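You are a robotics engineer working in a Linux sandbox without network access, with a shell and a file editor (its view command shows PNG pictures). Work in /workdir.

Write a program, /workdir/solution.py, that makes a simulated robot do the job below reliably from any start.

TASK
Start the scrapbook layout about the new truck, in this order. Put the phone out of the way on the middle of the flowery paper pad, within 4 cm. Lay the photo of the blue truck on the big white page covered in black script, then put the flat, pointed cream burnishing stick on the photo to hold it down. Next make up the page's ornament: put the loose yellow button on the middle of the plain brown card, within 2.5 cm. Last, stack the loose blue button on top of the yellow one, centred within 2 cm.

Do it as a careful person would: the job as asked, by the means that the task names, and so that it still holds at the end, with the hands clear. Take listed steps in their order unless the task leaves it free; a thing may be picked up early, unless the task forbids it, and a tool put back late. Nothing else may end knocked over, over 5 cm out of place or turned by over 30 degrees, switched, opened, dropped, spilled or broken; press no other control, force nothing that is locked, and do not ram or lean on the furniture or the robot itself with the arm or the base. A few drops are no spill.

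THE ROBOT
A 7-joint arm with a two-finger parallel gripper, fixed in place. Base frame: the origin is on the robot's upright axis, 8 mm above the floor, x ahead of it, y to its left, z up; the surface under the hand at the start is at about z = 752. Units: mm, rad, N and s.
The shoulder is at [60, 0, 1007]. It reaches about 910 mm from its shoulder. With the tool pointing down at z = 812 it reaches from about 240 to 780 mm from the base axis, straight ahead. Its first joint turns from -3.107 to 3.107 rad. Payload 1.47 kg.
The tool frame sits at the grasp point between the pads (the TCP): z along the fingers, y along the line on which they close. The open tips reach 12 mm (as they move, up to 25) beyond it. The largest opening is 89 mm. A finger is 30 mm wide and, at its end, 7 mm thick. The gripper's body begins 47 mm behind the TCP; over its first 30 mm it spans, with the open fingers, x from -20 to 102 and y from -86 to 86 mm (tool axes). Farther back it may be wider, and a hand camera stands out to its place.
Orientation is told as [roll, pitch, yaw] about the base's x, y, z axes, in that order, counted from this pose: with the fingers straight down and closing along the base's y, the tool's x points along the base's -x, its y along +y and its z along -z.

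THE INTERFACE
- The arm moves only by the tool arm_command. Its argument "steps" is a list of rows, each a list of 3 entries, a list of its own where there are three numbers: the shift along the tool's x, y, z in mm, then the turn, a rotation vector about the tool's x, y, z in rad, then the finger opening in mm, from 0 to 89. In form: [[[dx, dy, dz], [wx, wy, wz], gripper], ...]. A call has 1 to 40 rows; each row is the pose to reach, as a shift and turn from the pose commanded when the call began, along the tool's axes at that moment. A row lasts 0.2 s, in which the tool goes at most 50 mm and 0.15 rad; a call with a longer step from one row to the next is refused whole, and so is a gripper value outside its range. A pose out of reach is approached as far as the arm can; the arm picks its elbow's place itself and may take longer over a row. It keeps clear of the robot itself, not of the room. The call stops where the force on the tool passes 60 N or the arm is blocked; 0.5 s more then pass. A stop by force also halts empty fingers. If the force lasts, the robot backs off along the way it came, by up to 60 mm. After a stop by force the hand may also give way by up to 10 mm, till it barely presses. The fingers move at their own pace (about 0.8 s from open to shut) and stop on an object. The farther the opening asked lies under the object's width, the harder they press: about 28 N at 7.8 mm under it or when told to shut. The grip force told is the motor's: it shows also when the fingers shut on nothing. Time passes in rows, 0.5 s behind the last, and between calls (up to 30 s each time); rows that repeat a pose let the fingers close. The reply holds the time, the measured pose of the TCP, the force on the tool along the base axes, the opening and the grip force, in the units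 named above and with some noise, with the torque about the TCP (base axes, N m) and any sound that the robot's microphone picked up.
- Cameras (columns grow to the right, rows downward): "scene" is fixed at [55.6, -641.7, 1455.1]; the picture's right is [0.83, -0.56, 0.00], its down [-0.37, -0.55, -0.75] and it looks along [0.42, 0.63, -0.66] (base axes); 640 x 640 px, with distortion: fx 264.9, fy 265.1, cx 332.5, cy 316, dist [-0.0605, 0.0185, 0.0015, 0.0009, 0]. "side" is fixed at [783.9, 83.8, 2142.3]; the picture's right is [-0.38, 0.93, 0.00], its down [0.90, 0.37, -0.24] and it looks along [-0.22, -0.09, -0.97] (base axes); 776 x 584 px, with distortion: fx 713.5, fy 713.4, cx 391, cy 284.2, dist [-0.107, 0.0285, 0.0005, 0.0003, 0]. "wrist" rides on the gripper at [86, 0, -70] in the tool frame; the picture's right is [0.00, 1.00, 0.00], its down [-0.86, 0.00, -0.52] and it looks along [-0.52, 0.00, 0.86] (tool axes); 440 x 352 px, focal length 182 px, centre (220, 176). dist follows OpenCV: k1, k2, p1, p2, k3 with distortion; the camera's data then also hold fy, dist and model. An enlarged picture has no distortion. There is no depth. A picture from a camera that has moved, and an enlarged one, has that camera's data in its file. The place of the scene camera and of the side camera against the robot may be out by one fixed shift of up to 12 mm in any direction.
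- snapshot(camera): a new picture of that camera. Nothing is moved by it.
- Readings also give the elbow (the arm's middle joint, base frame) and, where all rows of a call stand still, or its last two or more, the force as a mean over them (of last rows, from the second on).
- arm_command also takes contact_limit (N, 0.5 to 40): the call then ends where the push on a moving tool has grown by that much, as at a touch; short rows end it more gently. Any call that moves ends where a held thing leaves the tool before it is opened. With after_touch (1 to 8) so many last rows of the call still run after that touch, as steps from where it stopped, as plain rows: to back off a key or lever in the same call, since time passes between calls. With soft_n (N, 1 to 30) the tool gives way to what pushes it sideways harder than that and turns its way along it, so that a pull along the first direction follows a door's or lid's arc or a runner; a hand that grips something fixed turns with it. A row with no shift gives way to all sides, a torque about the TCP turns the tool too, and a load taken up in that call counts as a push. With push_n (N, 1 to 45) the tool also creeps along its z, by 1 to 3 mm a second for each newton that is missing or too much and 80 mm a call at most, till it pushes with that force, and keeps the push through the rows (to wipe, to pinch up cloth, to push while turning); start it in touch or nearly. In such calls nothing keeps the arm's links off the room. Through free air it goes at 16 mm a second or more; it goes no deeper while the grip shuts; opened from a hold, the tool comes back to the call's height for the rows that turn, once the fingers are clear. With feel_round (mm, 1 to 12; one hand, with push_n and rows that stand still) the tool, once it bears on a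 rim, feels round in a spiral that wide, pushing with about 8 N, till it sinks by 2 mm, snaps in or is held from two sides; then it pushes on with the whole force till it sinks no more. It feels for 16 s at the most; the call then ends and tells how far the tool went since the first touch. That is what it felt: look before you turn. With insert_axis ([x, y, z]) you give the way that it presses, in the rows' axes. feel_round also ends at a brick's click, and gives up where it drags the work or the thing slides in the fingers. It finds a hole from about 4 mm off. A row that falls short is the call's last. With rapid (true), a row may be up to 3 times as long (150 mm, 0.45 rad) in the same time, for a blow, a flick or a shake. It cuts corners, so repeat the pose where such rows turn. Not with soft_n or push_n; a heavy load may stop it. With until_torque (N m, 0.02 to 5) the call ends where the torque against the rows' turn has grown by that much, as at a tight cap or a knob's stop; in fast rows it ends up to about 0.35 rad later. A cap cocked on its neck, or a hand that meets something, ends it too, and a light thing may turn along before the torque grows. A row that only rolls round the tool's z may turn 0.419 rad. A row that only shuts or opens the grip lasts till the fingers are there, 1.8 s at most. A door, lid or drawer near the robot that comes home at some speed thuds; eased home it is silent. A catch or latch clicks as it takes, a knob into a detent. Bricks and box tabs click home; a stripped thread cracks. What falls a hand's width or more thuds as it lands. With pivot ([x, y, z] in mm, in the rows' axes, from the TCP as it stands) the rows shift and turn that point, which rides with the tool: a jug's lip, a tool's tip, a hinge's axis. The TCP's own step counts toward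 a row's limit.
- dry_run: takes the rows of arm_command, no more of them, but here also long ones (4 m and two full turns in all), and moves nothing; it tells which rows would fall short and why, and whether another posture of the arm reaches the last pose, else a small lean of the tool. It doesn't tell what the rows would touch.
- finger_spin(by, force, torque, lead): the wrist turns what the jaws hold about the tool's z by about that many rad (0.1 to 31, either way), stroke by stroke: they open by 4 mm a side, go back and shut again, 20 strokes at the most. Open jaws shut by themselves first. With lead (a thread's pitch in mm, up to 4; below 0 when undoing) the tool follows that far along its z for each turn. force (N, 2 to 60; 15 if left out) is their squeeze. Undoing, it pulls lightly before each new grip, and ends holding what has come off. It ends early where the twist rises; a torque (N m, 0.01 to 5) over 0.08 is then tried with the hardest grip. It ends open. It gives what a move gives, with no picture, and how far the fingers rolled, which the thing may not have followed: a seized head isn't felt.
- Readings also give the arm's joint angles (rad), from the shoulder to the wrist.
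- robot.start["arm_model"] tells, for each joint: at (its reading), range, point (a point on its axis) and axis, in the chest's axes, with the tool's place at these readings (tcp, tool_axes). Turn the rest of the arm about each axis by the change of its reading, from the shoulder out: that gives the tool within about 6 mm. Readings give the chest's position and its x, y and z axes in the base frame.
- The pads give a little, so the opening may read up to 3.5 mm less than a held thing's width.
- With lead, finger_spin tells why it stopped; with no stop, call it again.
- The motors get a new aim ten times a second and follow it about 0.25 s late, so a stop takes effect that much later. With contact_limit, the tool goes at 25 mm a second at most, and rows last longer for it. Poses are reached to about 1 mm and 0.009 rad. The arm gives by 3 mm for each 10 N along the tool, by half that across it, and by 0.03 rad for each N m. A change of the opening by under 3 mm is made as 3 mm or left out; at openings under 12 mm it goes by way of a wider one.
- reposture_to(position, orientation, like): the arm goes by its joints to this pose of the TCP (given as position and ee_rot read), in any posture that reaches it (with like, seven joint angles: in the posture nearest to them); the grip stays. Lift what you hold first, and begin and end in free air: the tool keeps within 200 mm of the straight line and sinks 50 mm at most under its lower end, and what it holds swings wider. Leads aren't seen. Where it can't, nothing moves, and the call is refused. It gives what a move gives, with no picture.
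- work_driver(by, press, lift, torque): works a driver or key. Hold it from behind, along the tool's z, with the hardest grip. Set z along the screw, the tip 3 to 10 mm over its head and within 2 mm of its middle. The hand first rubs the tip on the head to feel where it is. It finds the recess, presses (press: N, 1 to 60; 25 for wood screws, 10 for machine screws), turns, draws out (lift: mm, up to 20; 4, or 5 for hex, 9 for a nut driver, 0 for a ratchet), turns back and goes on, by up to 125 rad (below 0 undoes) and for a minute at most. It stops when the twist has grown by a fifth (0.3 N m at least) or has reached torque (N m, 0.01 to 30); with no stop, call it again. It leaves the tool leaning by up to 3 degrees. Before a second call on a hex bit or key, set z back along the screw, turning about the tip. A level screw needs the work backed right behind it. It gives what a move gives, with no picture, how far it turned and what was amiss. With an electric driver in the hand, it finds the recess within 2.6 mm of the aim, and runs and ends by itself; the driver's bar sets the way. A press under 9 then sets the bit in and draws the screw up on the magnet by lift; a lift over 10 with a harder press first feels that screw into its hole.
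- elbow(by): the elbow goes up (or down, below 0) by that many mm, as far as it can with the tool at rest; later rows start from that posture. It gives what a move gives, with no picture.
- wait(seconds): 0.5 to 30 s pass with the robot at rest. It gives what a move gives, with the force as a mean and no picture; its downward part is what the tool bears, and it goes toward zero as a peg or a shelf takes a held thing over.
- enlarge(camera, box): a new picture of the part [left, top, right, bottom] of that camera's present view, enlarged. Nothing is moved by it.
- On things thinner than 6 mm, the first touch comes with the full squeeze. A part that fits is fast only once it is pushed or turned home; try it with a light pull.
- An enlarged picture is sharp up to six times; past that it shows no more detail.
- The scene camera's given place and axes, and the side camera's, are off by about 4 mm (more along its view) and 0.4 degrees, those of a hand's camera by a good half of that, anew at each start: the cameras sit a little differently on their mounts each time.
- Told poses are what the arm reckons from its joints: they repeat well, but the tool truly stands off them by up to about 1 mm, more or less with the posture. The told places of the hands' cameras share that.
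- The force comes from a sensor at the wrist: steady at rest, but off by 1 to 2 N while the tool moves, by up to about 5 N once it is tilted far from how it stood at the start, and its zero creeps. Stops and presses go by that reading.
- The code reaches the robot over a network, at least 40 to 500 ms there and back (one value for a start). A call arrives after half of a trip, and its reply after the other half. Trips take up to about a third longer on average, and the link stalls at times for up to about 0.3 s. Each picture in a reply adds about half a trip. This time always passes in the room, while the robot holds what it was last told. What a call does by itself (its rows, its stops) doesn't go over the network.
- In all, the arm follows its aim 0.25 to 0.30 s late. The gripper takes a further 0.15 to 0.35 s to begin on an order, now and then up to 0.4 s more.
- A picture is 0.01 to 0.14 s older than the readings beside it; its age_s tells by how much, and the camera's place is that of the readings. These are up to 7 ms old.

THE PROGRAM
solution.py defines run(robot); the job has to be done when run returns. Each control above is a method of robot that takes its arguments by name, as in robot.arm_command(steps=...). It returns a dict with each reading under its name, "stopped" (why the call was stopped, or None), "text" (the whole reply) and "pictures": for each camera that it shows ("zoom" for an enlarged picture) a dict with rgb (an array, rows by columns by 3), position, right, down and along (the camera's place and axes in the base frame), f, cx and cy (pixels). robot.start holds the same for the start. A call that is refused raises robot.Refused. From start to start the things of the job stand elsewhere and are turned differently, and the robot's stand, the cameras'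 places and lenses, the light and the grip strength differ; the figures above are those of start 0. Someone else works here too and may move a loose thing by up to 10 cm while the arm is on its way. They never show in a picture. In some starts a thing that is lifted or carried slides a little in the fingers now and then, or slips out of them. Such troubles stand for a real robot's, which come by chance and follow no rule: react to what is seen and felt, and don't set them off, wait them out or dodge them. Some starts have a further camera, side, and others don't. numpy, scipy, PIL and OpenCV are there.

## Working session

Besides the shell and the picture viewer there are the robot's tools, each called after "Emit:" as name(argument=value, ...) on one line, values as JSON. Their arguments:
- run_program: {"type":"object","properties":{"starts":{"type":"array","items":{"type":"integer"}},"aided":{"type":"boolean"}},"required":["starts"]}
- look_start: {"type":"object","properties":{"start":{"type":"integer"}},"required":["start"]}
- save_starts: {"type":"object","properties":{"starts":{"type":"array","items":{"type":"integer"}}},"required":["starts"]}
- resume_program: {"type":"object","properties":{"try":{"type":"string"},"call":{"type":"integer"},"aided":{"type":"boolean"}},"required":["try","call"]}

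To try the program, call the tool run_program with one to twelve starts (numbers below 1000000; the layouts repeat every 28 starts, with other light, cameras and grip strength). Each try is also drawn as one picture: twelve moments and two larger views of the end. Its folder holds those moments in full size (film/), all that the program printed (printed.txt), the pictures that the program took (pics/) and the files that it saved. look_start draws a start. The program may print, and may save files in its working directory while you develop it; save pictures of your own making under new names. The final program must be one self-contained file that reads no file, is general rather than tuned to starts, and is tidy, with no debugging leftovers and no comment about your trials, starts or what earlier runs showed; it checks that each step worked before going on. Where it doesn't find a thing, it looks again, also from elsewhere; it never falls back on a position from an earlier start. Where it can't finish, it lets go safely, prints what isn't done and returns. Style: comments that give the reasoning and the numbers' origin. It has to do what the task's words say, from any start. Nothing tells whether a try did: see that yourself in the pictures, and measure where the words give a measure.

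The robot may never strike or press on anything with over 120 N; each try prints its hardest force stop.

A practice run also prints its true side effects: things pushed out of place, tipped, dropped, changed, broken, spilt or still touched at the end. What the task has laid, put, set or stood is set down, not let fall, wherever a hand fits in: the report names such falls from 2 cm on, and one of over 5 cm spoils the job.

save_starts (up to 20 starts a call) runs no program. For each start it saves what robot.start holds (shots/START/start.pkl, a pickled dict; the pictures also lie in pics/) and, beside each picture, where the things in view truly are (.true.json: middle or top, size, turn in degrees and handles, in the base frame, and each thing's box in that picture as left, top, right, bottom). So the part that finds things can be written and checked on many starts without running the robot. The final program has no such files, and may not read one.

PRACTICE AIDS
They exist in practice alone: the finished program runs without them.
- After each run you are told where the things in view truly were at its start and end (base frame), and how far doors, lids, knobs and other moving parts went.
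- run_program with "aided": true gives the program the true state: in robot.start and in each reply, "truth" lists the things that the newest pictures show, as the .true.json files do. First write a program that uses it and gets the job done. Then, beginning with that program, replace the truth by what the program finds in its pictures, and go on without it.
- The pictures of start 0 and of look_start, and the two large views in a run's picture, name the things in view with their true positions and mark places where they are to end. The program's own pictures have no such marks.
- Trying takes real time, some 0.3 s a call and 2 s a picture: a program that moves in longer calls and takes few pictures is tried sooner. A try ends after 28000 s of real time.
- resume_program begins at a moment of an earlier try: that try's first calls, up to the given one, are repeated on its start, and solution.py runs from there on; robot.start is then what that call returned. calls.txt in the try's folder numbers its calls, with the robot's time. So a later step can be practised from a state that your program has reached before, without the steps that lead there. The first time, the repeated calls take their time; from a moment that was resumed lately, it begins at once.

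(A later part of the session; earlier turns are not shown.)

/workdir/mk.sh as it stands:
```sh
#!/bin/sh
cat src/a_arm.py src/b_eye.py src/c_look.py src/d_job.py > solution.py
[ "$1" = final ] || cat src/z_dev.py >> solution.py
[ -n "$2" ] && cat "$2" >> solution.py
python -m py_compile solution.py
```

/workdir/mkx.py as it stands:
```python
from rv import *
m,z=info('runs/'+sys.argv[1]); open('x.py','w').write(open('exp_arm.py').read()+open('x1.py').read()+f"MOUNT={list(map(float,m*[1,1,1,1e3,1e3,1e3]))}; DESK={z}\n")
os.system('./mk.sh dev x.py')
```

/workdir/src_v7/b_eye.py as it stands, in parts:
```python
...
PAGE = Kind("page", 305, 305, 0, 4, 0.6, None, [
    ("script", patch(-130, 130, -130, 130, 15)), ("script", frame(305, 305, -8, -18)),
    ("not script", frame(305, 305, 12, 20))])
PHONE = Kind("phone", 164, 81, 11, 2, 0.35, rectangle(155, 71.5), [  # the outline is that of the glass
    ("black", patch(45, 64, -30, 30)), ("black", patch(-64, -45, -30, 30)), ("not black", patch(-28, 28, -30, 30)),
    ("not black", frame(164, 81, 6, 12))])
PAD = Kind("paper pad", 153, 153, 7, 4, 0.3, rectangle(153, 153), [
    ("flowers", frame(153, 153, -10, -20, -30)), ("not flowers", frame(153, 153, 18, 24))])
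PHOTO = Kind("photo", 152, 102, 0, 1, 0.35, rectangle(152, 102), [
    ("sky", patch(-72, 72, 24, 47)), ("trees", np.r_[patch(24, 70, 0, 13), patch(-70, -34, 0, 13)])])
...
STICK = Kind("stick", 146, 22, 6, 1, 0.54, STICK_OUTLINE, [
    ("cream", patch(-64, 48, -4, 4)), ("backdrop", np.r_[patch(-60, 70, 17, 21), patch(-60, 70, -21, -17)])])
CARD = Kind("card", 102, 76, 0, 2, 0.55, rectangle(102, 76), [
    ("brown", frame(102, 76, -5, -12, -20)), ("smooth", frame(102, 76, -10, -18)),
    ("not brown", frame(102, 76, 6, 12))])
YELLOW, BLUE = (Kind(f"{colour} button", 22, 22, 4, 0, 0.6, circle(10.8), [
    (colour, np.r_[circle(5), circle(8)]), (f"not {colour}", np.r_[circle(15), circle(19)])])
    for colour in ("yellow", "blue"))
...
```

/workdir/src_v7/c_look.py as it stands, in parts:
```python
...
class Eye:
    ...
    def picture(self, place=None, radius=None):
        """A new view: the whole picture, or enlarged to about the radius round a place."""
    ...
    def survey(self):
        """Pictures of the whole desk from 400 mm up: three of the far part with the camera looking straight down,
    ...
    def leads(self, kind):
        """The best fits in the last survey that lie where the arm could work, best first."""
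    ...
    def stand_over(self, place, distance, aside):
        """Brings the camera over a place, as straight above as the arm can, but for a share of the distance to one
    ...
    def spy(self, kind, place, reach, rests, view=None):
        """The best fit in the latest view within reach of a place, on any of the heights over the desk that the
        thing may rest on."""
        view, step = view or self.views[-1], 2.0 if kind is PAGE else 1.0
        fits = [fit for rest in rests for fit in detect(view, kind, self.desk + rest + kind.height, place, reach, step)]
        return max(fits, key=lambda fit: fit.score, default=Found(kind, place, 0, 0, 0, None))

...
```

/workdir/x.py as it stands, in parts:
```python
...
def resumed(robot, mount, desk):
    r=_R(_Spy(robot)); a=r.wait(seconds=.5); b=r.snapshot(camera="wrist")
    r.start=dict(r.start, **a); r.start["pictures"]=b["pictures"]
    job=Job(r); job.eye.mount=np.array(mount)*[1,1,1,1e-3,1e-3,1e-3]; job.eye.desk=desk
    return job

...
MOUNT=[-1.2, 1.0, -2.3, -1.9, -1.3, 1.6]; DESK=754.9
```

Emit:
run_program(starts=[65,66,67,72,81,82], aided=true)

```text
start 65: the program ran to its end; ended at 393 s after 160 calls; force stops 0; side effects: none; picture: runs/049_start65/film.png
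truly, at the start (base frame, mm): phone middle [738.0, -142.0, 763.0], turned 169.0 degrees; paper pad middle [789.0, 283.0, 760.0], turned -88.0 degrees; truck photo middle [538.0, 101.0, 769.0], its own corners [[462.0, 151.0, 768.0], [463.0, 49.0, 768.0], [615.0, 50.0, 768.0], [614.0, 152.0, 768.0]], 100% lying open; script scrapbook page middle [575.0, -140.0, 757.0], its own corners [[417.0, 7.0, 757.0], [428.0, -298.0, 757.0], [733.0, -287.0, 757.0], [722.0, 18.0, 757.0]], 100% lying open; paper burnisher middle [429.0, 170.0, 760.0], turned 71.0 degrees; button middle [778.0, 111.0, 759.0], turned 76.0 degrees; kraft card middle [432.0, 308.0, 757.0], its own corners [[378.0, 341.0, 757.0], [385.0, 265.0, 757.0], [486.0, 274.0, 757.0], [480.0, 350.0, 757.0]], 100% lying open; button middle [768.0, 166.0, 759.0], turned 32.0 degrees; road trip stamp middle [377.0, 482.0, 770.0], turned -81.0 degrees; love it stamp middle [375.0, 544.0, 770.0], turned -87.0 degrees; embossing crank middle [617.0, 472.0, 880.0], turned to 0.0 degrees (shut 0.0, open 1440.0); pink dotted paper middle [596.0, 281.0, 758.0], its own corners [[510.0, 347.0, 758.0], [531.0, 196.0, 758.0], [682.0, 216.0, 758.0], [661.0, 367.0, 758.0]], 100% lying open; green sprig paper middle [602.0, 290.0, 758.0], its own corners [[522.0, 362.0, 758.0], [529.0, 210.0, 758.0], [682.0, 217.0, 758.0], [674.0, 369.0, 758.0]], 100% lying open; yellow check paper middle [608.0, 298.0, 757.0], its own corners [[535.0, 377.0, 757.0], [528.0, 225.0, 757.0], [681.0, 219.0, 757.0], [687.0, 371.0, 757.0]], 100% lying open; today stamp middle [373.0, 606.0, 770.0], turned -93.0 degrees; embossing folder's lid middle [508.0, 575.0, 795.0], turned to -0.0 degrees (shut 0.0, open 110.0)
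truly, at the end (base frame, mm): phone middle [790.0, 285.0, 769.0], turned -68.0 degrees; paper pad middle [789.0, 283.0, 760.0], turned -88.0 degrees; truck photo middle [575.0, -138.0, 758.0], its own corners [[498.0, -88.0, 758.0], [499.0, -190.0, 758.0], [651.0, -189.0, 758.0], [651.0, -87.0, 758.0]], 100% lying open; script scrapbook page middle [575.0, -140.0, 757.0], its own corners [[417.0, 7.0, 757.0], [428.0, -298.0, 757.0], [732.0, -287.0, 757.0], [722.0, 17.0, 757.0]], 100% lying open; paper burnisher middle [578.0, -139.0, 761.0], turned -23.0 degrees; button middle [432.0, 309.0, 759.0], turned 117.0 degrees; kraft card middle [432.0, 308.0, 757.0], its own corners [[379.0, 344.0, 757.0], [383.0, 267.0, 757.0], [485.0, 273.0, 757.0], [480.0, 349.0, 757.0]], 100% lying open; button middle [432.0, 310.0, 763.0], turned 71.0 degrees; road trip stamp middle [377.0, 482.0, 770.0], turned -81.0 degrees; pink dotted paper middle [596.0, 281.0, 758.0], its own corners [[510.0, 347.0, 758.0], [531.0, 196.0, 758.0], [682.0, 216.0, 758.0], [661.0, 367.0, 758.0]], 100% lying open; eraser middle [538.0, 103.0, 763.0], turned 2.0 degrees; green sprig paper middle [602.0, 290.0, 758.0], its own corners [[522.0, 362.0, 758.0], [529.0, 210.0, 758.0], [682.0, 217.0, 758.0], [674.0, 369.0, 758.0]], 100% lying open; yellow check paper middle [608.0, 298.0, 757.0], its own corners [[535.0, 377.0, 757.0], [528.0, 225.0, 757.0], [681.0, 219.0, 757.0], [687.0, 371.0, 757.0]], 100% lying open; embossing crank middle [617.0, 472.0, 880.0], turned to 0.0 degrees (shut 0.0, open 1440.0); love it stamp middle [375.0, 544.0, 770.0], turned -87.0 degrees; embossing folder's lid middle [508.0, 575.0, 795.0], turned to -0.0 degrees (shut 0.0, open 110.0)
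truly, parts that move: embossing crank turns from 0 (shut) to 1440 (open) degrees: 0 at the start, 0 to 0 on the way, 0 at the end; embossing folder's lid turns from 0 (shut) to 110 (open) degrees: -0 at the start, -0 to -0 on the way, -0 at the end; paper pad's cover turns from 0 (shut) to 180 (open) degrees: -0 at the start, -0 to -0 on the way, -0 at the end; embossing folder slides from 0 (shut) to 200 (open) mm: 0 at the start, 0 to 0 on the way, 0 at the end; phone side key slides from 0 (shut) to 1 (open) mm: -0 at the start, -0 to -0 on the way, -0 at the end; punch lever turns from 0 (shut) to 12 (open) degrees: -0 at the start, -0 to -0 on the way, -0 at the end; volume up key slides from 0 (shut) to 1 (open) mm: -0 at the start, -0 to -0 on the way, -0 at the end

start 66: the program ran to its end; ended at 335 s after 145 calls; force stops 0; side effects: none; picture: runs/049_start66/film.png
truly, at the start (base frame, mm): phone middle [503.0, -249.0, 766.0], turned -75.0 degrees; paper pad middle [768.0, 119.0, 763.0], turned -92.0 degrees; truck photo middle [505.0, -45.0, 771.0], its own corners [[432.0, 10.0, 770.0], [426.0, -91.0, 770.0], [578.0, -101.0, 770.0], [584.0, 1.0, 770.0]], 100% lying open; script scrapbook page middle [525.0, -288.0, 760.0], its own corners [[378.0, -130.0, 760.0], [367.0, -435.0, 760.0], [672.0, -445.0, 760.0], [682.0, -141.0, 760.0]], 100% lying open; paper burnisher middle [569.0, 14.0, 763.0], turned -16.0 degrees; button middle [743.0, -256.0, 761.0], turned -38.0 degrees; kraft card middle [414.0, 169.0, 760.0], its own corners [[363.0, 206.0, 760.0], [363.0, 130.0, 760.0], [465.0, 131.0, 760.0], [464.0, 207.0, 760.0]], 100% lying open; button middle [729.0, -3.0, 761.0], turned 107.0 degrees; stamp cleaning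 pad lid middle [802.0, -248.0, 771.0], turned -92.0 degrees; stamp cleaning pad middle [802.0, -248.0, 766.0], turned -92.0 degrees; teal ink pad lid middle [806.0, -153.0, 771.0], turned -92.0 degrees; teal ink pad middle [806.0, -153.0, 766.0], turned -92.0 degrees; journaling pen middle [768.0, -406.0, 764.0], turned -89.0 degrees; pink dotted paper middle [575.0, 131.0, 761.0], its own corners [[495.0, 202.0, 761.0], [504.0, 50.0, 761.0], [656.0, 60.0, 761.0], [647.0, 212.0, 761.0]], 100% lying open; black ink pad lid middle [810.0, -58.0, 771.0], turned -92.0 degrees; coffee mug middle [599.0, -593.0, 806.0], turned -96.0 degrees
truly, at the end (base frame, mm): phone middle [766.0, 119.0, 772.0], turned -80.0 degrees; paper pad middle [768.0, 119.0, 763.0], turned -92.0 degrees; truck photo middle [526.0, -288.0, 760.0], its own corners [[451.0, -236.0, 760.0], [450.0, -338.0, 760.0], [602.0, -340.0, 760.0], [603.0, -238.0, 760.0]], 100% lying open; script scrapbook page middle [525.0, -286.0, 760.0], its own corners [[377.0, -129.0, 760.0], [367.0, -434.0, 760.0], [672.0, -444.0, 760.0], [682.0, -139.0, 760.0]], 100% lying open; paper burnisher middle [524.0, -286.0, 764.0], turned -23.0 degrees; button middle [412.0, 169.0, 762.0], turned -13.0 degrees; kraft card middle [413.0, 170.0, 760.0], its own corners [[362.0, 208.0, 760.0], [362.0, 132.0, 760.0], [463.0, 131.0, 760.0], [464.0, 207.0, 760.0]], 100% lying open; button middle [412.0, 169.0, 765.0], turned 132.0 degrees; road trip stamp middle [371.0, 347.0, 773.0], turned -85.0 degrees; pink dotted paper middle [575.0, 131.0, 761.0], its own corners [[495.0, 202.0, 761.0], [504.0, 50.0, 761.0], [656.0, 60.0, 761.0], [647.0, 212.0, 761.0]], 100% lying open; green sprig paper middle [582.0, 139.0, 760.0],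 its own corners [[507.0, 217.0, 760.0], [504.0, 64.0, 760.0], [656.0, 61.0, 760.0], [660.0, 213.0, 760.0]], 100% lying open; eraser middle [505.0, -45.0, 765.0], turned -2.0 degrees; yellow check paper middle [588.0, 147.0, 760.0], its own corners [[521.0, 231.0, 760.0], [504.0, 79.0, 760.0], [655.0, 62.0, 760.0], [672.0, 214.0, 760.0]], 100% lying open; embossing crank middle [610.0, 320.0, 883.0], turned to 0.0 degrees (shut 0.0, open 1440.0); love it stamp middle [374.0, 409.0, 773.0], turned -91.0 degrees; embossing folder's lid middle [508.0, 430.0, 798.0], turned to -0.0 degrees (shut 0.0, open 110.0)
truly, parts that move: embossing crank turns from 0 (shut) to 1440 (open) degrees: 0 at the start, 0 to 0 on the way, 0 at the end; paper pad's cover turns from 0 (shut) to 180 (open) degrees: -0 at the start, -0 to -0 on the way, -0 at the end; punch lever turns from 0 (shut) to 12 (open) degrees: -0 at the start, -0 to -0 on the way, -0 at the end; embossing folder's lid turns from 0 (shut) to 110 (open) degrees: -0 at the start, -0 to -0 on the way, -0 at the end; embossing folder slides from 0 (shut) to 200 (open) mm: 0 at the start, 0 to 0 on the way, 0 at the end; phone side key slides from 0 (shut) to 1 (open) mm: -0 at the start, -0 to -0 on the way, -0 at the end; volume down key slides from 0 (shut) to 1 (open) mm: -0 at the start, -0 to -0 on the way, -0 at the end; volume up key slides from 0 (shut) to 1 (open) mm: -0 at the start, -0 to -0 on the way, -0 at the end

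start 67: the program ran to its end; ended at 357 s after 160 calls; force stops 0; side effects: none; picture: runs/049_start67/film.png
truly, at the start (base frame, mm): phone middle [643.0, -135.0, 763.0], turned -105.0 degrees; paper pad middle [852.0, 150.0, 760.0], turned -9.0 degrees; truck photo middle [533.0, -7.0, 769.0], its own corners [[463.0, 51.0, 768.0], [452.0, -50.0, 768.0], [604.0, -66.0, 768.0], [614.0, 36.0, 768.0]], 100% lying open; script scrapbook page middle [543.0, -250.0, 757.0], its own corners [[403.0, -87.0, 757.0], [380.0, -391.0, 757.0], [684.0, -414.0, 757.0], [707.0, -110.0, 757.0]], 100% lying open; paper burnisher middle [403.0, 68.0, 760.0], turned -141.0 degrees; button middle [746.0, -62.0, 759.0], turned 20.0 degrees; kraft card middle [451.0, 210.0, 757.0], its own corners [[401.0, 250.0, 757.0], [399.0, 174.0, 757.0], [500.0, 171.0, 757.0], [503.0, 247.0, 757.0]], 100% lying open; button middle [763.0, 20.0, 759.0], turned -135.0 degrees; pink dotted paper middle [611.0, 166.0, 758.0], its own corners [[533.0, 241.0, 758.0], [536.0, 88.0, 758.0], [689.0, 92.0, 758.0], [685.0, 244.0, 758.0]], 100% lying open; green sprig paper middle [617.0, 174.0, 758.0], its own corners [[546.0, 255.0, 758.0], [536.0, 102.0, 758.0], [689.0, 93.0, 758.0], [698.0, 245.0, 758.0]], 100% lying open; yellow check paper middle [624.0, 181.0, 757.0], its own corners [[560.0, 268.0, 757.0], [537.0, 117.0, 757.0], [688.0, 94.0, 757.0], [711.0, 245.0, 757.0]], 100% lying open; teal ink pad lid middle [830.0, -127.0, 768.0], turned -95.0 degrees
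truly, at the end (base frame, mm): phone middle [832.0, 147.0, 769.0], turned -78.0 degrees; paper pad middle [852.0, 150.0, 760.0], turned -9.0 degrees; truck photo middle [549.0, -254.0, 758.0], its own corners [[478.0, -195.0, 758.0], [468.0, -296.0, 758.0], [620.0, -312.0, 758.0], [630.0, -211.0, 758.0]], 100% lying open; script scrapbook page middle [544.0, -251.0, 757.0], its own corners [[402.0, -89.0, 757.0], [383.0, -393.0, 757.0], [687.0, -413.0, 757.0], [706.0, -109.0, 757.0]], 100% lying open; paper burnisher middle [547.0, -251.0, 761.0], turned 152.0 degrees; button middle [449.0, 209.0, 759.0], turned 49.0 degrees; kraft card middle [450.0, 209.0, 757.0], its own corners [[401.0, 249.0, 757.0], [399.0, 172.0, 757.0], [500.0, 170.0, 757.0], [502.0, 246.0, 757.0]], 100% lying open; button middle [448.0, 210.0, 763.0], turned -106.0 degrees; road trip stamp middle [415.0, 390.0, 770.0], turned -88.0 degrees; pink dotted paper middle [611.0, 166.0, 758.0], its own corners [[533.0, 241.0, 758.0], [536.0, 88.0, 758.0], [689.0, 92.0, 758.0], [685.0, 244.0, 758.0]], 100% lying open; eraser middle [533.0, -5.0, 763.0], turned -4.0 degrees; green sprig paper middle [617.0, 174.0, 758.0], its own corners [[546.0, 255.0, 758.0], [536.0, 102.0, 758.0], [689.0, 93.0, 758.0], [698.0, 245.0, 758.0]], 100% lying open; yellow check paper middle [624.0, 181.0, 757.0], its own corners [[560.0, 268.0, 757.0], [537.0, 117.0, 757.0], [688.0, 94.0, 757.0], [711.0, 245.0, 757.0]], 100% lying open; embossing crank middle [653.0, 354.0, 880.0], turned to 0.0 degrees (shut 0.0, open 1440.0); love it stamp middle [420.0, 452.0, 770.0], turned -94.0 degrees; embossing folder's lid middle [556.0, 467.0, 795.0], turned to -0.0 degrees (shut 0.0, open 110.0)
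truly, parts that move: embossing crank turns from 0 (shut) to 1440 (open) degrees: 0 at the start, 0 to 0 on the way, 0 at the end; paper pad's cover turns from 0 (shut) to 180 (open) degrees: -0 at the start, -0 to -0 on the way, -0 at the end; embossing folder's lid turns from 0 (shut) to 110 (open) degrees: -0 at the start, -0 to -0 on the way, -0 at the end; embossing folder slides from 0 (shut) to 200 (open) mm: 0 at the start, 0 to 0 on the way, 0 at the end; phone side key slides from 0 (shut) to 1 (open) mm: -0 at the start, -0 to -0 on the way, -0 at the end; punch lever turns from 0 (shut) to 12 (open) degrees: -0 at the start, -0 to -0 on the way, -0 at the end; volume down key slides from 0 (shut) to 1 (open) mm: -0 at the start, -0 to -0 on the way, -0 at the end; volume up key slides from 0 (shut) to 1 (open) mm: -0 at the start, -0 to -0 on the way, -0 at the end

start 72: the program ran to its end; ended at 328 s after 145 calls; force stops 0; side effects: none; picture: runs/049_start72/film.png
truly, at the start (base frame, mm): phone middle [492.0, 179.0, 760.0], turned 4.0 degrees; paper pad middle [435.0, 717.0, 757.0], turned -143.0 degrees; truck photo middle [371.0, 365.0, 765.0], its own corners [[283.0, 339.0, 764.0], [360.0, 274.0, 764.0], [458.0, 390.0, 764.0], [381.0, 456.0, 764.0]], 100% lying open; script scrapbook page middle [577.0, 236.0, 754.0], its own corners [[363.0, 212.0, 754.0], [602.0, 22.0, 754.0], [791.0, 260.0, 754.0], [553.0, 450.0, 754.0]], 100% lying open; paper burnisher middle [223.0, 324.0, 757.0], turned 35.0 degrees; button middle [583.0, 501.0, 755.0], turned 70.0 degrees; kraft card middle [144.0, 418.0, 754.0], its own corners [[84.0, 400.0, 754.0], [145.0, 355.0, 754.0], [205.0, 437.0, 754.0], [143.0, 482.0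, 754.0]], 100% lying open; button middle [463.0, 547.0, 755.0], turned 41.0 degrees; embossing crank middle [139.0, 666.0, 877.0], turned to 0.0 degrees (shut 0.0, open 1440.0); road trip stamp middle [-24.0, 490.0, 767.0], turned -32.0 degrees; pink dotted paper middle [271.0, 526.0, 755.0], its own corners [[165.0, 503.0, 755.0], [293.0, 421.0, 755.0], [376.0, 549.0, 755.0], [248.0, 631.0, 755.0]], 100% lying open; green sprig paper middle [268.0, 536.0, 754.0], its own corners [[161.0, 522.0, 754.0], [282.0, 429.0, 754.0], [375.0, 549.0, 754.0], [255.0, 643.0, 754.0]], 100% lying open; yellow check paper middle [266.0, 545.0, 754.0], its own corners [[158.0, 541.0, 754.0], [270.0, 438.0, 754.0], [373.0, 549.0, 754.0], [262.0, 653.0, 754.0]], 100% lying open; embossing folder's lid middle [-9.0, 650.0, 792.0], turned to -0.0 degrees (shut 0.0, open 110.0); embossing folder middle [-8.0, 652.0, 787.0], slid to 0.0 (shut 0.0, open 200.0); love it stamp middle [-72.0, 529.0, 767.0], turned -38.0 degrees
truly, at the end (base frame, mm): phone middle [430.0, 708.0, 766.0], turned -28.0 degrees; paper pad middle [435.0, 717.0, 757.0], turned -143.0 degrees; truck photo middle [580.0, 236.0, 754.0], its own corners [[492.0, 210.0, 754.0], [570.0, 145.0, 754.0], [668.0, 262.0, 754.0], [590.0, 327.0, 754.0]], 100% lying open; script scrapbook page middle [578.0, 235.0, 754.0], its own corners [[364.0, 212.0, 754.0], [602.0, 21.0, 754.0], [793.0, 259.0, 754.0], [555.0, 449.0, 754.0]], 100% lying open; paper burnisher middle [578.0, 235.0, 758.0], turned 27.0 degrees; button middle [143.0, 417.0, 756.0], turned 102.0 degrees; kraft card middle [143.0, 419.0, 754.0], its own corners [[82.0, 401.0, 754.0], [143.0, 355.0, 754.0], [205.0, 436.0, 754.0], [144.0, 482.0, 754.0]], 100%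 lying open; button middle [143.0, 416.0, 759.0], turned 59.0 degrees; road trip stamp middle [-24.0, 490.0, 767.0], turned -32.0 degrees; pink dotted paper middle [271.0, 526.0, 755.0], its own corners [[165.0, 503.0, 755.0], [293.0, 421.0, 755.0], [376.0, 549.0, 755.0], [248.0, 631.0, 755.0]], 100% lying open; green sprig paper middle [268.0, 536.0, 754.0], its own corners [[161.0, 522.0, 754.0], [282.0, 429.0, 754.0], [375.0, 549.0, 754.0], [255.0, 643.0, 754.0]], 100% lying open; eraser middle [371.0, 365.0, 759.0], turned 51.0 degrees; yellow check paper middle [266.0, 545.0, 754.0], its own corners [[158.0, 541.0, 754.0], [270.0, 438.0, 754.0], [373.0, 549.0, 754.0], [262.0, 653.0, 754.0]], 100% lying open; embossing crank middle [139.0, 666.0, 877.0], turned to 0.0 degrees (shut 0.0, open 1440.0); love it stamp middle [-72.0, 529.0, 767.0], turned -38.0 degrees; embossing folder's lid middle [-9.0, 650.0, 792.0], turned to -0.0 degrees (shut 0.0, open 110.0)
truly, parts that move: embossing crank turns from 0 (shut) to 1440 (open) degrees: 0 at the start, 0 to 0 on the way, 0 at the end; embossing folder's lid turns from 0 (shut) to 110 (open) degrees: -0 at the start, -0 to -0 on the way, -0 at the end; embossing folder slides from 0 (shut) to 200 (open) mm: 0 at the start, 0 to 0 on the way, 0 at the end; paper pad's cover turns from 0 (shut) to 180 (open) degrees: -0 at the start, -0 to -0 on the way, -0 at the end; phone side key slides from 0 (shut) to 1 (open) mm: -0 at the start, -0 to -0 on the way, -0 at the end; volume down key slides from 0 (shut) to 1 (open) mm: -0 at the start, -0 to -0 on the way, -0 at the end; punch lever turns from 0 (shut) to 12 (open) degrees: -0 at the start, -0 to -0 on the way, -0 at the end; volume up key slides from 0 (shut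) to 1 (open) mm: -0 at the start, -0 to -0 on the way, -0 at the end

start 81: the program ran to its end; ended at 433 s after 208 calls; force stops 0; side effects: none; picture: runs/049_start81/film.png
truly, at the start (base frame, mm): phone middle [652.0, -365.0, 769.0], turned 3.0 degrees; paper pad middle [844.0, 114.0, 766.0], turned 174.0 degrees; truck photo middle [517.0, -5.0, 775.0], its own corners [[447.0, 54.0, 774.0], [436.0, -47.0, 774.0], [587.0, -64.0, 774.0], [598.0, 37.0, 774.0]], 100% lying open; script scrapbook page middle [526.0, -248.0, 763.0], its own corners [[386.0, -84.0, 763.0], [362.0, -388.0, 763.0], [666.0, -412.0, 763.0], [690.0, -108.0, 763.0]], 100% lying open; paper burnisher middle [374.0, 8.0, 766.0], turned -180.0 degrees; button middle [761.0, -123.0, 765.0], turned 68.0 degrees; kraft card middle [435.0, 213.0, 763.0], its own corners [[386.0, 253.0, 763.0], [383.0, 176.0, 763.0], [485.0, 173.0, 763.0], [487.0, 249.0, 763.0]], 100% lying open; button middle [708.0, 23.0, 765.0], turned -120.0 degrees; pink dotted paper middle [595.0, 168.0, 764.0], its own corners [[517.0, 243.0, 764.0], [520.0, 90.0, 764.0], [673.0, 93.0, 764.0], [670.0, 246.0, 764.0]], 100% lying open; green sprig paper middle [602.0, 176.0, 764.0], its own corners [[531.0, 257.0, 764.0], [520.0, 105.0, 764.0], [672.0, 94.0, 764.0], [683.0, 246.0, 764.0]], 100% lying open; yellow check paper middle [608.0, 183.0, 763.0], its own corners [[545.0, 270.0, 763.0], [521.0, 119.0, 763.0], [672.0, 96.0, 763.0], [695.0, 247.0, 763.0]], 100% lying open
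truly, at the end (base frame, mm): phone middle [839.0, 113.0, 775.0], turned 99.0 degrees; paper pad middle [844.0, 114.0, 766.0], turned 174.0 degrees; truck photo middle [527.0, -253.0, 764.0], its own corners [[457.0, -194.0, 764.0], [446.0, -295.0, 764.0], [598.0, -311.0, 764.0], [608.0, -210.0, 764.0]], 100% lying open; script scrapbook page middle [524.0, -250.0, 763.0], its own corners [[382.0, -88.0, 763.0], [362.0, -392.0, 763.0], [666.0, -412.0, 763.0], [686.0, -108.0, 763.0]], 100% lying open; paper burnisher middle [526.0, -250.0, 767.0], turned 151.0 degrees; button middle [432.0, 212.0, 765.0], turned 99.0 degrees; kraft card middle [435.0, 214.0, 763.0], its own corners [[385.0, 254.0, 763.0], [384.0, 177.0, 763.0], [485.0, 175.0, 763.0], [487.0, 252.0, 763.0]], 100% lying open; button middle [428.0, 210.0, 769.0], turned -87.0 degrees; road trip stamp middle [400.0, 392.0, 776.0], turned -88.0 degrees; pink dotted paper middle [595.0, 168.0, 764.0], its own corners [[517.0, 243.0, 764.0], [520.0, 90.0, 764.0], [673.0, 93.0, 764.0], [670.0, 246.0, 764.0]], 100% lying open; eraser middle [517.0, -5.0, 769.0], turned -5.0 degrees; green sprig paper middle [602.0, 176.0, 764.0], its own corners [[531.0, 257.0, 764.0], [520.0, 105.0, 764.0], [672.0, 94.0, 764.0], [683.0, 246.0, 764.0]], 100% lying open; yellow check paper middle [608.0, 183.0, 763.0], its own corners [[545.0, 270.0, 763.0], [521.0, 119.0, 763.0], [672.0, 96.0, 763.0], [695.0, 247.0, 763.0]], 100% lying open; embossing crank middle [638.0, 355.0, 886.0], turned to 0.0 degrees (shut 0.0, open 1440.0); love it stamp middle [406.0, 454.0, 776.0], turned -94.0 degrees; embossing folder's lid middle [541.0, 469.0, 801.0], turned to -0.0 degrees (shut 0.0, open 110.0)
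truly, parts that move: embossing crank turns from 0 (shut) to 1440 (open) degrees: 0 at the start, 0 to 0 on the way, 0 at the end; paper pad's cover turns from 0 (shut) to 180 (open) degrees: -0 at the start, -0 to -0 on the way, -0 at the end; embossing folder's lid turns from 0 (shut) to 110 (open) degrees: -0 at the start, -0 to -0 on the way, -0 at the end; embossing folder slides from 0 (shut) to 200 (open) mm: 0 at the start, 0 to 0 on the way, 0 at the end; volume up key slides from 0 (shut) to 1 (open) mm: -0 at the start, -0 to -0 on the way, -0 at the end; volume down key slides from 0 (shut) to 1 (open) mm: -0 at the start, -0 to -0 on the way, -0 at the end; punch lever turns from 0 (shut) to 12 (open) degrees: -0 at the start, -0 to -0 on the way, -0 at the end; phone side key slides from 0 (shut) to 1 (open) mm: -0 at the start, -0 to -0 on the way, -0 at the end

start 82: the program ran to its end; ended at 379 s after 157 calls; force stops 0; side effects: none; picture: runs/049_start82/film.png
truly, at the start (base frame, mm): phone middle [653.0, -440.0, 769.0], turned 74.0 degrees; paper pad middle [831.0, 116.0, 766.0], turned 46.0 degrees; truck photo middle [540.0, -34.0, 774.0], its own corners [[468.0, 23.0, 774.0], [460.0, -79.0, 774.0], [612.0, -90.0, 774.0], [620.0, 11.0, 774.0]], 100% lying open; script scrapbook page middle [556.0, -277.0, 763.0], its own corners [[411.0, -117.0, 763.0], [397.0, -422.0, 763.0], [701.0, -436.0, 763.0], [716.0, -132.0, 763.0]], 100% lying open; paper burnisher middle [429.0, 40.0, 766.0], turned 156.0 degrees; button middle [627.0, -98.0, 765.0], turned -71.0 degrees; kraft card middle [451.0, 181.0, 763.0], its own corners [[401.0, 219.0, 763.0], [400.0, 143.0, 763.0], [502.0, 143.0, 763.0], [502.0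, 219.0, 763.0]], 100% lying open; button middle [758.0, -34.0, 765.0], turned 69.0 degrees; pink dotted paper middle [612.0, 141.0, 764.0], its own corners [[532.0, 214.0, 764.0], [540.0, 62.0, 764.0], [692.0, 69.0, 764.0], [685.0, 221.0, 764.0]], 100% lying open; green sprig paper middle [619.0, 149.0, 763.0], its own corners [[545.0, 228.0, 763.0], [540.0, 76.0, 763.0], [692.0, 70.0, 763.0], [698.0, 222.0, 763.0]], 100% lying open; yellow check paper middle [625.0, 157.0, 763.0], its own corners [[559.0, 242.0, 763.0], [540.0, 91.0, 763.0], [691.0, 72.0, 763.0], [710.0, 223.0, 763.0]], 100% lying open; embossing crank middle [650.0, 330.0, 886.0], turned to 0.0 degrees (shut 0.0, open 1440.0); road trip stamp middle [411.0, 360.0, 776.0], turned -86.0 degrees; love it stamp middle [414.0, 422.0, 776.0], turned -92.0 degrees; embossing folder's lid middle [549.0, 441.0, 801.0], turned to -0.0 degrees (shut 0.0, open 110.0); embossing folder middle [553.0, 441.0, 796.0], slid to 0.0 (shut 0.0, open 200.0)
truly, at the end (base frame, mm): phone middle [831.0, 116.0, 775.0], turned 99.0 degrees; paper pad middle [831.0, 116.0, 766.0], turned 46.0 degrees; truck photo middle [558.0, -279.0, 763.0], its own corners [[485.0, -223.0, 763.0], [478.0, -324.0, 763.0], [630.0, -335.0, 763.0], [637.0, -234.0, 763.0]], 100% lying open; script scrapbook page middle [555.0, -277.0, 763.0], its own corners [[411.0, -117.0, 763.0], [395.0, -422.0, 763.0], [700.0, -437.0, 763.0], [715.0, -133.0, 763.0]], 100% lying open; paper burnisher middle [558.0, -279.0, 767.0], turned 153.0 degrees; button middle [450.0, 181.0, 765.0], turned 27.0 degrees; kraft card middle [452.0, 181.0, 763.0], its own corners [[401.0, 220.0, 763.0], [401.0, 144.0, 763.0], [502.0, 143.0, 763.0], [503.0, 219.0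, 763.0]], 100% lying open; button middle [449.0, 181.0, 769.0], turned 106.0 degrees; road trip stamp middle [411.0, 360.0, 776.0], turned -86.0 degrees; pink dotted paper middle [612.0, 141.0, 764.0], its own corners [[532.0, 214.0, 764.0], [540.0, 62.0, 764.0], [692.0, 69.0, 764.0], [685.0, 221.0, 764.0]], 100% lying open; green sprig paper middle [619.0, 149.0, 763.0], its own corners [[545.0, 228.0, 763.0], [540.0, 76.0, 763.0], [692.0, 70.0, 763.0], [698.0, 222.0, 763.0]], 100% lying open; eraser middle [540.0, -34.0, 769.0], turned -3.0 degrees; yellow check paper middle [625.0, 157.0, 763.0], its own corners [[559.0, 242.0, 763.0], [540.0, 91.0, 763.0], [691.0, 72.0, 763.0], [710.0, 223.0, 763.0]], 100% lying open; embossing crank middle [650.0, 330.0, 886.0], turned to 0.0 degrees (shut 0.0, open 1440.0); love it stamp middle [414.0, 422.0, 776.0], turned -92.0 degrees; embossing folder's lid middle [549.0, 441.0, 801.0], turned to -0.0 degrees (shut 0.0, open 110.0)
truly, parts that move: embossing crank turns from 0 (shut) to 1440 (open) degrees: 0 at the start, 0 to 0 on the way, 0 at the end; embossing folder's lid turns from 0 (shut) to 110 (open) degrees: -0 at the start, -0 to -0 on the way, -0 at the end; embossing folder slides from 0 (shut) to 200 (open) mm: 0 at the start, 0 to 0 on the way, 0 at the end; paper pad's cover turns from 0 (shut) to 180 (open) degrees: -0 at the start, -0 to -0 on the way, -0 at the end; phone side key slides from 0 (shut) to 1 (open) mm: -0 at the start, -0 to -0 on the way, -0 at the end; punch lever turns from 0 (shut) to 12 (open) degrees: -0 at the start, -0 to -0 on the way, -0 at the end; volume up key slides from 0 (shut) to 1 (open) mm: -0 at the start, -0 to -0 on the way, -0 at the end; volume down key slides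 from 0 (shut) to 1 (open) mm: -0 at the start, -0 to -0 on the way, -0 at the end
```

```bash
cd /workdir && python lg.py 49 | cut -c1-220 | head -70
```

```text
(no output)
```

```bash
cd /workdir && python lg.py 049 | cut -c1-200 | head -50; for s in 65 67 81 82; do echo == $s; grep -n "spy.* 110 \|survey\|miss\|let_go\|MOVE" runs/049_start$s/log.txt | grep -v "\]  ->" | sed 's/^[0-9]*://; s/-> <[a-z ]*/-> /; s/ z7[0-9.]*//' | cut -c1-80 | tr '\n' ';' | cut -c1-2000; echo; done
```

```text
start65 sv 1 carr 5 lay 1 DONE #160 cpu 61 | pad:54,36,35 phone:81,74h,80,81 page:99,99,99 photo:92,90h,78,79,62,78 stick:91,74h,68,68 card:97,89,97,97 yello:97,97h,97!,97,95h,39g,76g,96,96,1,1 blue:9
start66 sv 1 carr 4 lay 1 DONE #145 cpu 60 | pad:56,44,42 phone:79,69h,80,79 page:99,88,86 photo:92,91h,62,61,47,63 stick:88,66h,65,64 card:96,84,96,96 yello:96,97h,36g,83g,95,95,4,5 blue:97,95h,41g,9
start67 sv 1 carr 5 lay 1 DONE #160 cpu 71 | pad:61,44,43 phone:78,67h,80,79 page:99,95,94 photo:92,90h,79,80,57,80 stick:89,72h,66!,63,61h,67,67 card:97,85,97,97 yello:97,95h,28g,75g,96,93,2,2 blue:9
start72 sv 1 carr 4 lay 1 DONE #145 cpu 62 | pad:59,44,44 phone:82,84h,80,80 page:99,87,86 photo:93,91h,74,76,57,76 stick:92,84h,67,67 card:97,93,97,97 yello:94,95h,51g,86g,96,94,0,0 blue:97,94h,40g,9
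start81 sv 1 carr 7 lay 1 DONE #208 cpu 74 | pad:67,49,49 phone:81,79h,74,75 page:99,95,98 photo:90,88h,79,84,60,81 stick:92,86h,93,87h,93,86h,67,67 card:96,91,97,97 yello:97,96h,44g,84g,97,95,14,11 b
start82 sv 2 carr 4 lay 1 DONE #157 cpu 86 | pad:56,40,39 phone:79,78h,78,78 page:99,94,94 photo:90,86h,78,79,56,79 stick:93,90h,67,67 card:97,91,97,97 yello:97,96h,34g,70g,97,96,9,9 blue:97,96h,37g,9
== 65
#6 MOVE P(351,407,1070.0 h0.95 l0.31,0.44) None err 2.6 [0.379, -0.363, 0.52, 2.;#13 survey -> None ;#29 spy paper pad 783,284 110 [0] -> 786.9,282.6 a2 s0.54> ;#31 spy phone 739,-142 110 [0] -> 736.8,-142.7 a78 s0.81> ;#48 spy phone 788,283 110 [7] -> 789.1,284.7 a22 s0.80> ;#50 spy page 571,-142 110 [0] -> 573.4,-140.8 a2 s1.00> ;#52 spy photo 542,94 110 [0 11] -> 536.7,101.1 a0 s0.92> ;#71 spy photo 573,-141 110 [0 11] -> 574.4,-137.9 a0 s0.78> ;#73 spy stick 429,172 110 [0] -> 429.2,171.7 a250 s0.91> ;#90 spy stick 574,-138 110 [0] -> 576.2,-138.3 a157 s0.68> ;#92 spy card 431,308 110 [0] -> 431.1,307.4 a4 s0.97> ;#94 spy yellow button 779,112 110 [0] -> 776.3,109.9 a0 s0.97> ;#105 let_go -> None ;#108 spy yellow button 559,168 110 [0] -> 587.6,159.4 a0 s0.97> ;#110 spy yellow button 588,159 110 [0] -> 587.5,159.3 a0 s0.97> ;#130 spy yellow button 433,306 110 [0] -> 430.3,308.4 a0 s0.96> ;#132 spy blue button 769,167 110 [0] -> 766.4,165.0 a0 s0.97> ;#152 spy blue button 430,309 110 [4] -> 430.4,309.7 a0 s0.97> ;#154 spy phone 789,285 110 [7] -> 789.4,284.6 a22 s0.81> ;#156 spy photo 573,-138 110 [0 11] -> 573.3,-138.1 a0 s0.62> ;#158 spy stick 576,-138 110 [0] -> 576.2,-138.3 a157 s0.68> ;#160 spy blue button 430,310 110 [4] -> 430.7,309.7 a0 s0.97> ;

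== 67
#13 survey -> None ;#29 spy paper pad 852,143 110 [0] -> 852.9,150.7 a81 s0.61> ;#31 spy phone 646,-135 110 [0] -> 644.5,-135.2 a165 s0.78> ;#48 spy phone 834,147 110 [7] -> 833.5,147.4 a12 s0.80> ;#50 spy page 543,-248 110 [0] -> 548.6,-252.1 a87 s1.00> ;#52 spy photo 535,-10 110 [0 11] -> 534.2,-6.7 a354 s0.92> ;#71 spy photo 549,-252 110 [0 11] -> 549.8,-253.3 a354 s0.79> ;#73 spy stick 403,68 110 [0] -> 403.0,67.5 a39 s0.89> ;#84 let_go -> None ;#87 spy stick 476,-155 110 [0] -> 467.4,-120.2 a358 s0.66> ;#89 spy stick 467,-120 110 [0] -> 465.4,-120.2 a358 s0.63> ;#106 spy stick 551,-254 110 [0] -> 547.9,-251.5 a332 s0.67> ;#108 spy card 451,211 110 [0] -> 451.6,210.9 a-2 s0.97> ;#110 spy yellow button 747,-60 110 [0] -> 745.6,-61.6 a0 s0.97> ;#130 spy yellow button 452,211 110 [0] -> 449.2,210.4 a0 s0.96> ;#132 spy blue button 765,21 110 [0] -> 763.8,20.1 a0 s0.97> ;#152 spy blue button 450,212 110 [4] -> 448.4,210.4 a0 s0.97> ;#154 spy phone 833,147 110 [7] -> 834.1,147.3 a12 s0.79> ;#156 spy photo 550,-254 110 [0 11] -> 549.7,-253.7 a355 s0.58> ;#158 spy stick 548,-252 110 [0] -> 548.1,-251.4 a332 s0.67> ;#159 MOVE P(385,176,980.5 h0.50 l0.18,0.10) None err 2.7 [0.187, -0.531, 0.283, ;#160 spy blue button 448,210 110 [4] -> 448.2,210.4 a0 s0.97> ;

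== 81
#13 survey -> None ;#29 spy paper pad 844,113 110 [0] -> 844.4,114.4 a84 s0.67> ;#31 spy phone 654,-364 110 [0] -> 652.6,-364.9 a93 s0.81> ;#49 spy phone 842,114 110 [7] -> 841.1,113.9 a9 s0.74> ;#51 spy page 525,-250 110 [0] -> 527.2,-253.0 a86 s1.00> ;#53 spy photo 518,-7 110 [0 11] -> 516.8,-4.4 a354 s0.90> ;#72 spy photo 527,-253 110 [0 11] -> 527.7,-252.2 a354 s0.79> ;#74 spy stick 372,8 110 [0] -> 374.9,8.1 a0 s0.92> ;#84 let_go -> None ;#87 spy stick 375,9 110 [0] -> 374.6,11.0 a2 s0.93> ;#97 let_go -> None ;#100 spy stick 376,11 110 [0] -> 374.4,9.8 a3 s0.93> ;#117 spy stick 528,-252 110 [0] -> 528.7,-251.1 a331 s0.67> ;#119 spy card 436,213 110 [0] -> 435.6,213.3 a-2 s0.96> ;#121 spy yellow button 762,-121 110 [0] -> 760.9,-123.2 a0 s0.97> ;#148 spy yellow button 436,212 110 [0] -> 430.9,211.9 a0 s0.97> ;#150 spy blue button 709,22 110 [0] -> 708.6,23.0 a0 s0.97> ;#168 let_go -> None ;#171 spy blue button 407,161 110 [0] -> 424.9,129.0 a0 s0.97> ;#173 spy blue button 425,129 110 [0] -> 424.9,129.5 a0 s0.97> ;#200 spy blue button 431,212 110 [4] -> 428.2,209.9 a0 s0.96> ;#202 spy phone 841,114 110 [7] -> 841.0,113.4 a9 s0.75> ;#204 spy photo 529,-253 110 [0 11] -> 528.3,-252.7 a354 s0.60> ;#206 spy stick 529,-251 110 [0] -> 527.5,-250.5 a331 s0.67> ;#208 spy blue button 428,210 110 [4] -> 427.9,210.3 a0 s0.96> ;

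== 82
#13 survey -> None ;#29 spy paper pad 831,113 110 [0] -> 832.3,115.2 a47 s0.57> ;#30 MOVE P(596,-398,987.4 h-0.64 l0.16,-0.12) None err 3.9 [-0.555, 0.52, -0.115;#31 spy phone 654,-441 110 [0] -> 653.8,-439.6 a164 s0.79> ;#48 spy phone 832,116 110 [7] -> 832.2,115.4 a9 s0.78> ;#50 spy page 558,-281 110 [0] -> 557.2,-281.2 a87 s1.00> ;#52 spy photo 542,-37 110 [0 11] -> 539.6,-33.8 a356 s0.90> ;#71 spy photo 557,-281 110 [0 11] -> 558.5,-279.9 a356 s0.78> ;#84 survey -> None ;#86 spy stick 430,41 110 [0] -> 429.5,39.9 a336 s0.93> ;#103 spy stick 559,-280 110 [0] -> 558.6,-279.2 a333 s0.67> ;#105 spy card 452,181 110 [0] -> 451.4,181.1 a-0 s0.97> ;#107 spy yellow button 629,-97 110 [0] -> 626.8,-98.4 a0 s0.97> ;#127 spy yellow button 452,181 110 [0] -> 449.5,181.3 a0 s0.97> ;#129 spy blue button 759,-34 110 [0] -> 758.0,-34.1 a0 s0.97> ;#149 spy blue button 450,181 110 [4] -> 449.0,180.9 a0 s0.97> ;#151 spy phone 832,115 110 [7] -> 832.2,115.4 a9 s0.78> ;#153 spy photo 558,-279 110 [0 11] -> 558.0,-279.2 a356 s0.56> ;#155 spy stick 559,-279 110 [0] -> 558.6,-279.1 a334 s0.67> ;#156 MOVE P(384,151,987.4 h0.44 l0.18,0.08) None err 2.8 [0.099, -0.579, 0.295, ;#157 spy blue button 449,181 110 [4] -> 448.9,181.0 a0 s0.97> ;
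```

```bash
cd /workdir && export OMP_NUM_THREADS=1 && cat > x1.py <<'E'

def run(robot):
    job=resumed(robot,MOUNT,DESK); arm,eye=job.arm,job.eye
    eye.survey()
    for k in (PAD,PHONE,PAGE,PHOTO,STICK,CARD,YELLOW,BLUE):
        for lead in eye.leads(k)[:1 if k is PAGE else 3]:
            o=[]
            for a in (0,.48,-.48):
                eye.stand_over(lead.place,420 if k is PAGE else 310,a); eye.picture(lead.place,k.length/2+115)
                f=eye.spy(k,lead.place,110,(0,11) if k is PHOTO else (7,) if k is PHONE else (0,)); o.append(f"{f.place-lead.place:.0f} {f.score:.2f}"+(f" z{f.z-eye.desk:.0f}" if k is PHOTO else ""))
            print(k.name,f"{lead.place:.0f} {lead.score:.2f}:",*o,sep=' | ')
E
python mkx.py 045_start79
```

```text
(no output)
```

Emit:
resume_program(try="045_start79", call=49, aided=true)

```text
start 79: the program ran to its end; ended at 365 s after 93 calls; force stops 0; side effects: none; picture: runs/050_start79/film.png
truly, at the start (base frame, mm): phone middle [477.0, -271.0, 760.0], turned -51.0 degrees; paper pad middle [722.0, 262.0, 758.0], turned 176.0 degrees; truck photo middle [402.0, 77.0, 766.0], its own corners [[326.0, 127.0, 765.0], [326.0, 26.0, 765.0], [479.0, 26.0, 765.0], [478.0, 128.0, 765.0]], 100% lying open; script scrapbook page middle [438.0, -164.0, 755.0], its own corners [[281.0, -16.0, 755.0], [290.0, -321.0, 755.0], [595.0, -312.0, 755.0], [585.0, -7.0, 755.0]], 100% lying open; paper burnisher middle [209.0, 276.0, 757.0], turned 90.0 degrees; button middle [793.0, 62.0, 756.0], turned 42.0 degrees; kraft card middle [297.0, 284.0, 755.0], its own corners [[244.0, 318.0, 755.0], [249.0, 242.0, 755.0], [351.0, 250.0, 755.0], [345.0, 326.0, 755.0]], 100% lying open; button middle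 [533.0, 125.0, 756.0], turned -39.0 degrees; embossing crank middle [483.0, 448.0, 878.0], turned to 0.0 degrees (shut 0.0, open 1440.0); road trip stamp middle [243.0, 459.0, 767.0], turned -82.0 degrees; pink dotted paper middle [461.0, 257.0, 755.0], its own corners [[375.0, 323.0, 755.0], [395.0, 172.0, 755.0], [546.0, 192.0, 755.0], [527.0, 343.0, 755.0]], 100% lying open; green sprig paper middle [467.0, 265.0, 755.0], its own corners [[387.0, 338.0, 755.0], [394.0, 186.0, 755.0], [546.0, 193.0, 755.0], [540.0, 345.0, 755.0]], 100% lying open; yellow check paper middle [472.0, 274.0, 755.0], its own corners [[400.0, 353.0, 755.0], [393.0, 201.0, 755.0], [545.0, 194.0, 755.0], [552.0, 346.0, 755.0]], 100% lying open; love it stamp middle [241.0, 521.0, 767.0], turned -88.0 degrees; embossing folder's lid middle [374.0, 551.0, 792.0], turned to -0.0 degrees (shut 0.0, open 110.0); embossing folder middle [378.0, 551.0, 787.0], slid to 0.0 (shut 0.0, open 200.0)
truly, at the end (base frame, mm): phone middle [720.0, 261.0, 767.0], turned -68.0 degrees; paper pad middle [722.0, 262.0, 758.0], turned 176.0 degrees; truck photo middle [402.0, 77.0, 766.0], its own corners [[326.0, 127.0, 765.0], [326.0, 26.0, 765.0], [479.0, 26.0, 765.0], [478.0, 128.0, 765.0]], 100% lying open; script scrapbook page middle [438.0, -164.0, 755.0], its own corners [[281.0, -17.0, 755.0], [290.0, -321.0, 755.0], [595.0, -312.0, 755.0], [586.0, -7.0, 755.0]], 100% lying open; paper burnisher middle [209.0, 276.0, 757.0], turned 90.0 degrees; button middle [793.0, 62.0, 756.0], turned 42.0 degrees; kraft card middle [297.0, 284.0, 755.0], its own corners [[244.0, 318.0, 755.0], [249.0, 242.0, 755.0], [351.0, 250.0, 755.0], [345.0, 326.0, 755.0]], 100% lying open; button middle [533.0, 125.0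, 756.0], turned -39.0 degrees; stamp cleaning pad lid middle [712.0, -106.0, 766.0], turned -89.0 degrees; stamp cleaning pad middle [712.0, -106.0, 760.0], turned -89.0 degrees; teal ink pad lid middle [710.0, -11.0, 766.0], turned -89.0 degrees; teal ink pad middle [710.0, -11.0, 760.0], turned -89.0 degrees; journaling pen middle [689.0, -266.0, 759.0], turned -86.0 degrees; black ink pad lid middle [707.0, 84.0, 766.0], turned -89.0 degrees; black ink pad middle [707.0, 84.0, 760.0], turned -89.0 degrees; pink dotted paper middle [461.0, 257.0, 755.0], its own corners [[375.0, 323.0, 755.0], [395.0, 172.0, 755.0], [546.0, 192.0, 755.0], [527.0, 343.0, 755.0]], 100% lying open
truly, parts that move: embossing crank turns from 0 (shut) to 1440 (open) degrees: 0 at the start, 0 to 0 on the way, 0 at the end; embossing folder's lid turns from 0 (shut) to 110 (open) degrees: -0 at the start, -0 to -0 on the way, -0 at the end; embossing folder slides from 0 (shut) to 200 (open) mm: 0 at the start, 0 to 0 on the way, 0 at the end; paper pad's cover turns from 0 (shut) to 180 (open) degrees: -0 at the start, -0 to -0 on the way, -0 at the end; punch lever turns from 0 (shut) to 12 (open) degrees: -0 at the start, -0 to -0 on the way, -0 at the end; volume down key slides from 0 (shut) to 1 (open) mm: -0 at the start, -0 to -0 on the way, -0 at the end; volume up key slides from 0 (shut) to 1 (open) mm: -0 at the start, -0 to -0 on the way, -0 at the end; phone side key slides from 0 (shut) to 1 (open) mm: -0 at the start, -0 to -0 on the way, -0 at the end
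paper pad | 469+276j 0.18: | 14-15j 0.12 | -0-1j 0.12 | 22-18j 0.11
phone | 723+265j 0.71: | -2-2j 0.79 | -3-2j 0.79 | -3-3j 0.80
page | 442-166j 1.00: | -1-3j 1.00 | -6-3j 1.00 | -6-3j 1.00
photo | 400+77j 0.81: | 2+0j 0.90 z11 | 1+1j 0.90 z11 | 2+0j 0.88 z11
stick | 208+272j 0.65: | 1+6j 0.67 | 1+7j 0.54 | 2+4j 0.66
stick | 594+513j 0.45: | -73-39j 0.23 | -8+105j 0.30 | -5-20j 0.42
stick | 384+634j 0.44: | -116-3j 0.24 | 8-25j 0.40 | -35+2j 0.31
card | 297+285j 0.93: | 0-0j 0.96 | 0-1j 0.84 | 0-0j 0.96
card | 545-533j 0.32: | 17+77j 0.12 | -11+59j 0.17 | -5+40j 0.13
yellow button | 793+64j 0.65: | -1-0j 0.76 | -1+0j 0.97 | -1-1j 0.96
yellow button | 360-533j 0.45: | 1+10j 0.18 | -4+7j 0.38 | -83-11j 0.04
blue button | 534+125j 0.81: | -0+1j 0.97 | -1+1j 0.97 | -0-0j 0.97
blue button | 455+71j 0.49: | 77+55j 0.65 | 77+55j 0.96 | 77+54j 0.96
```

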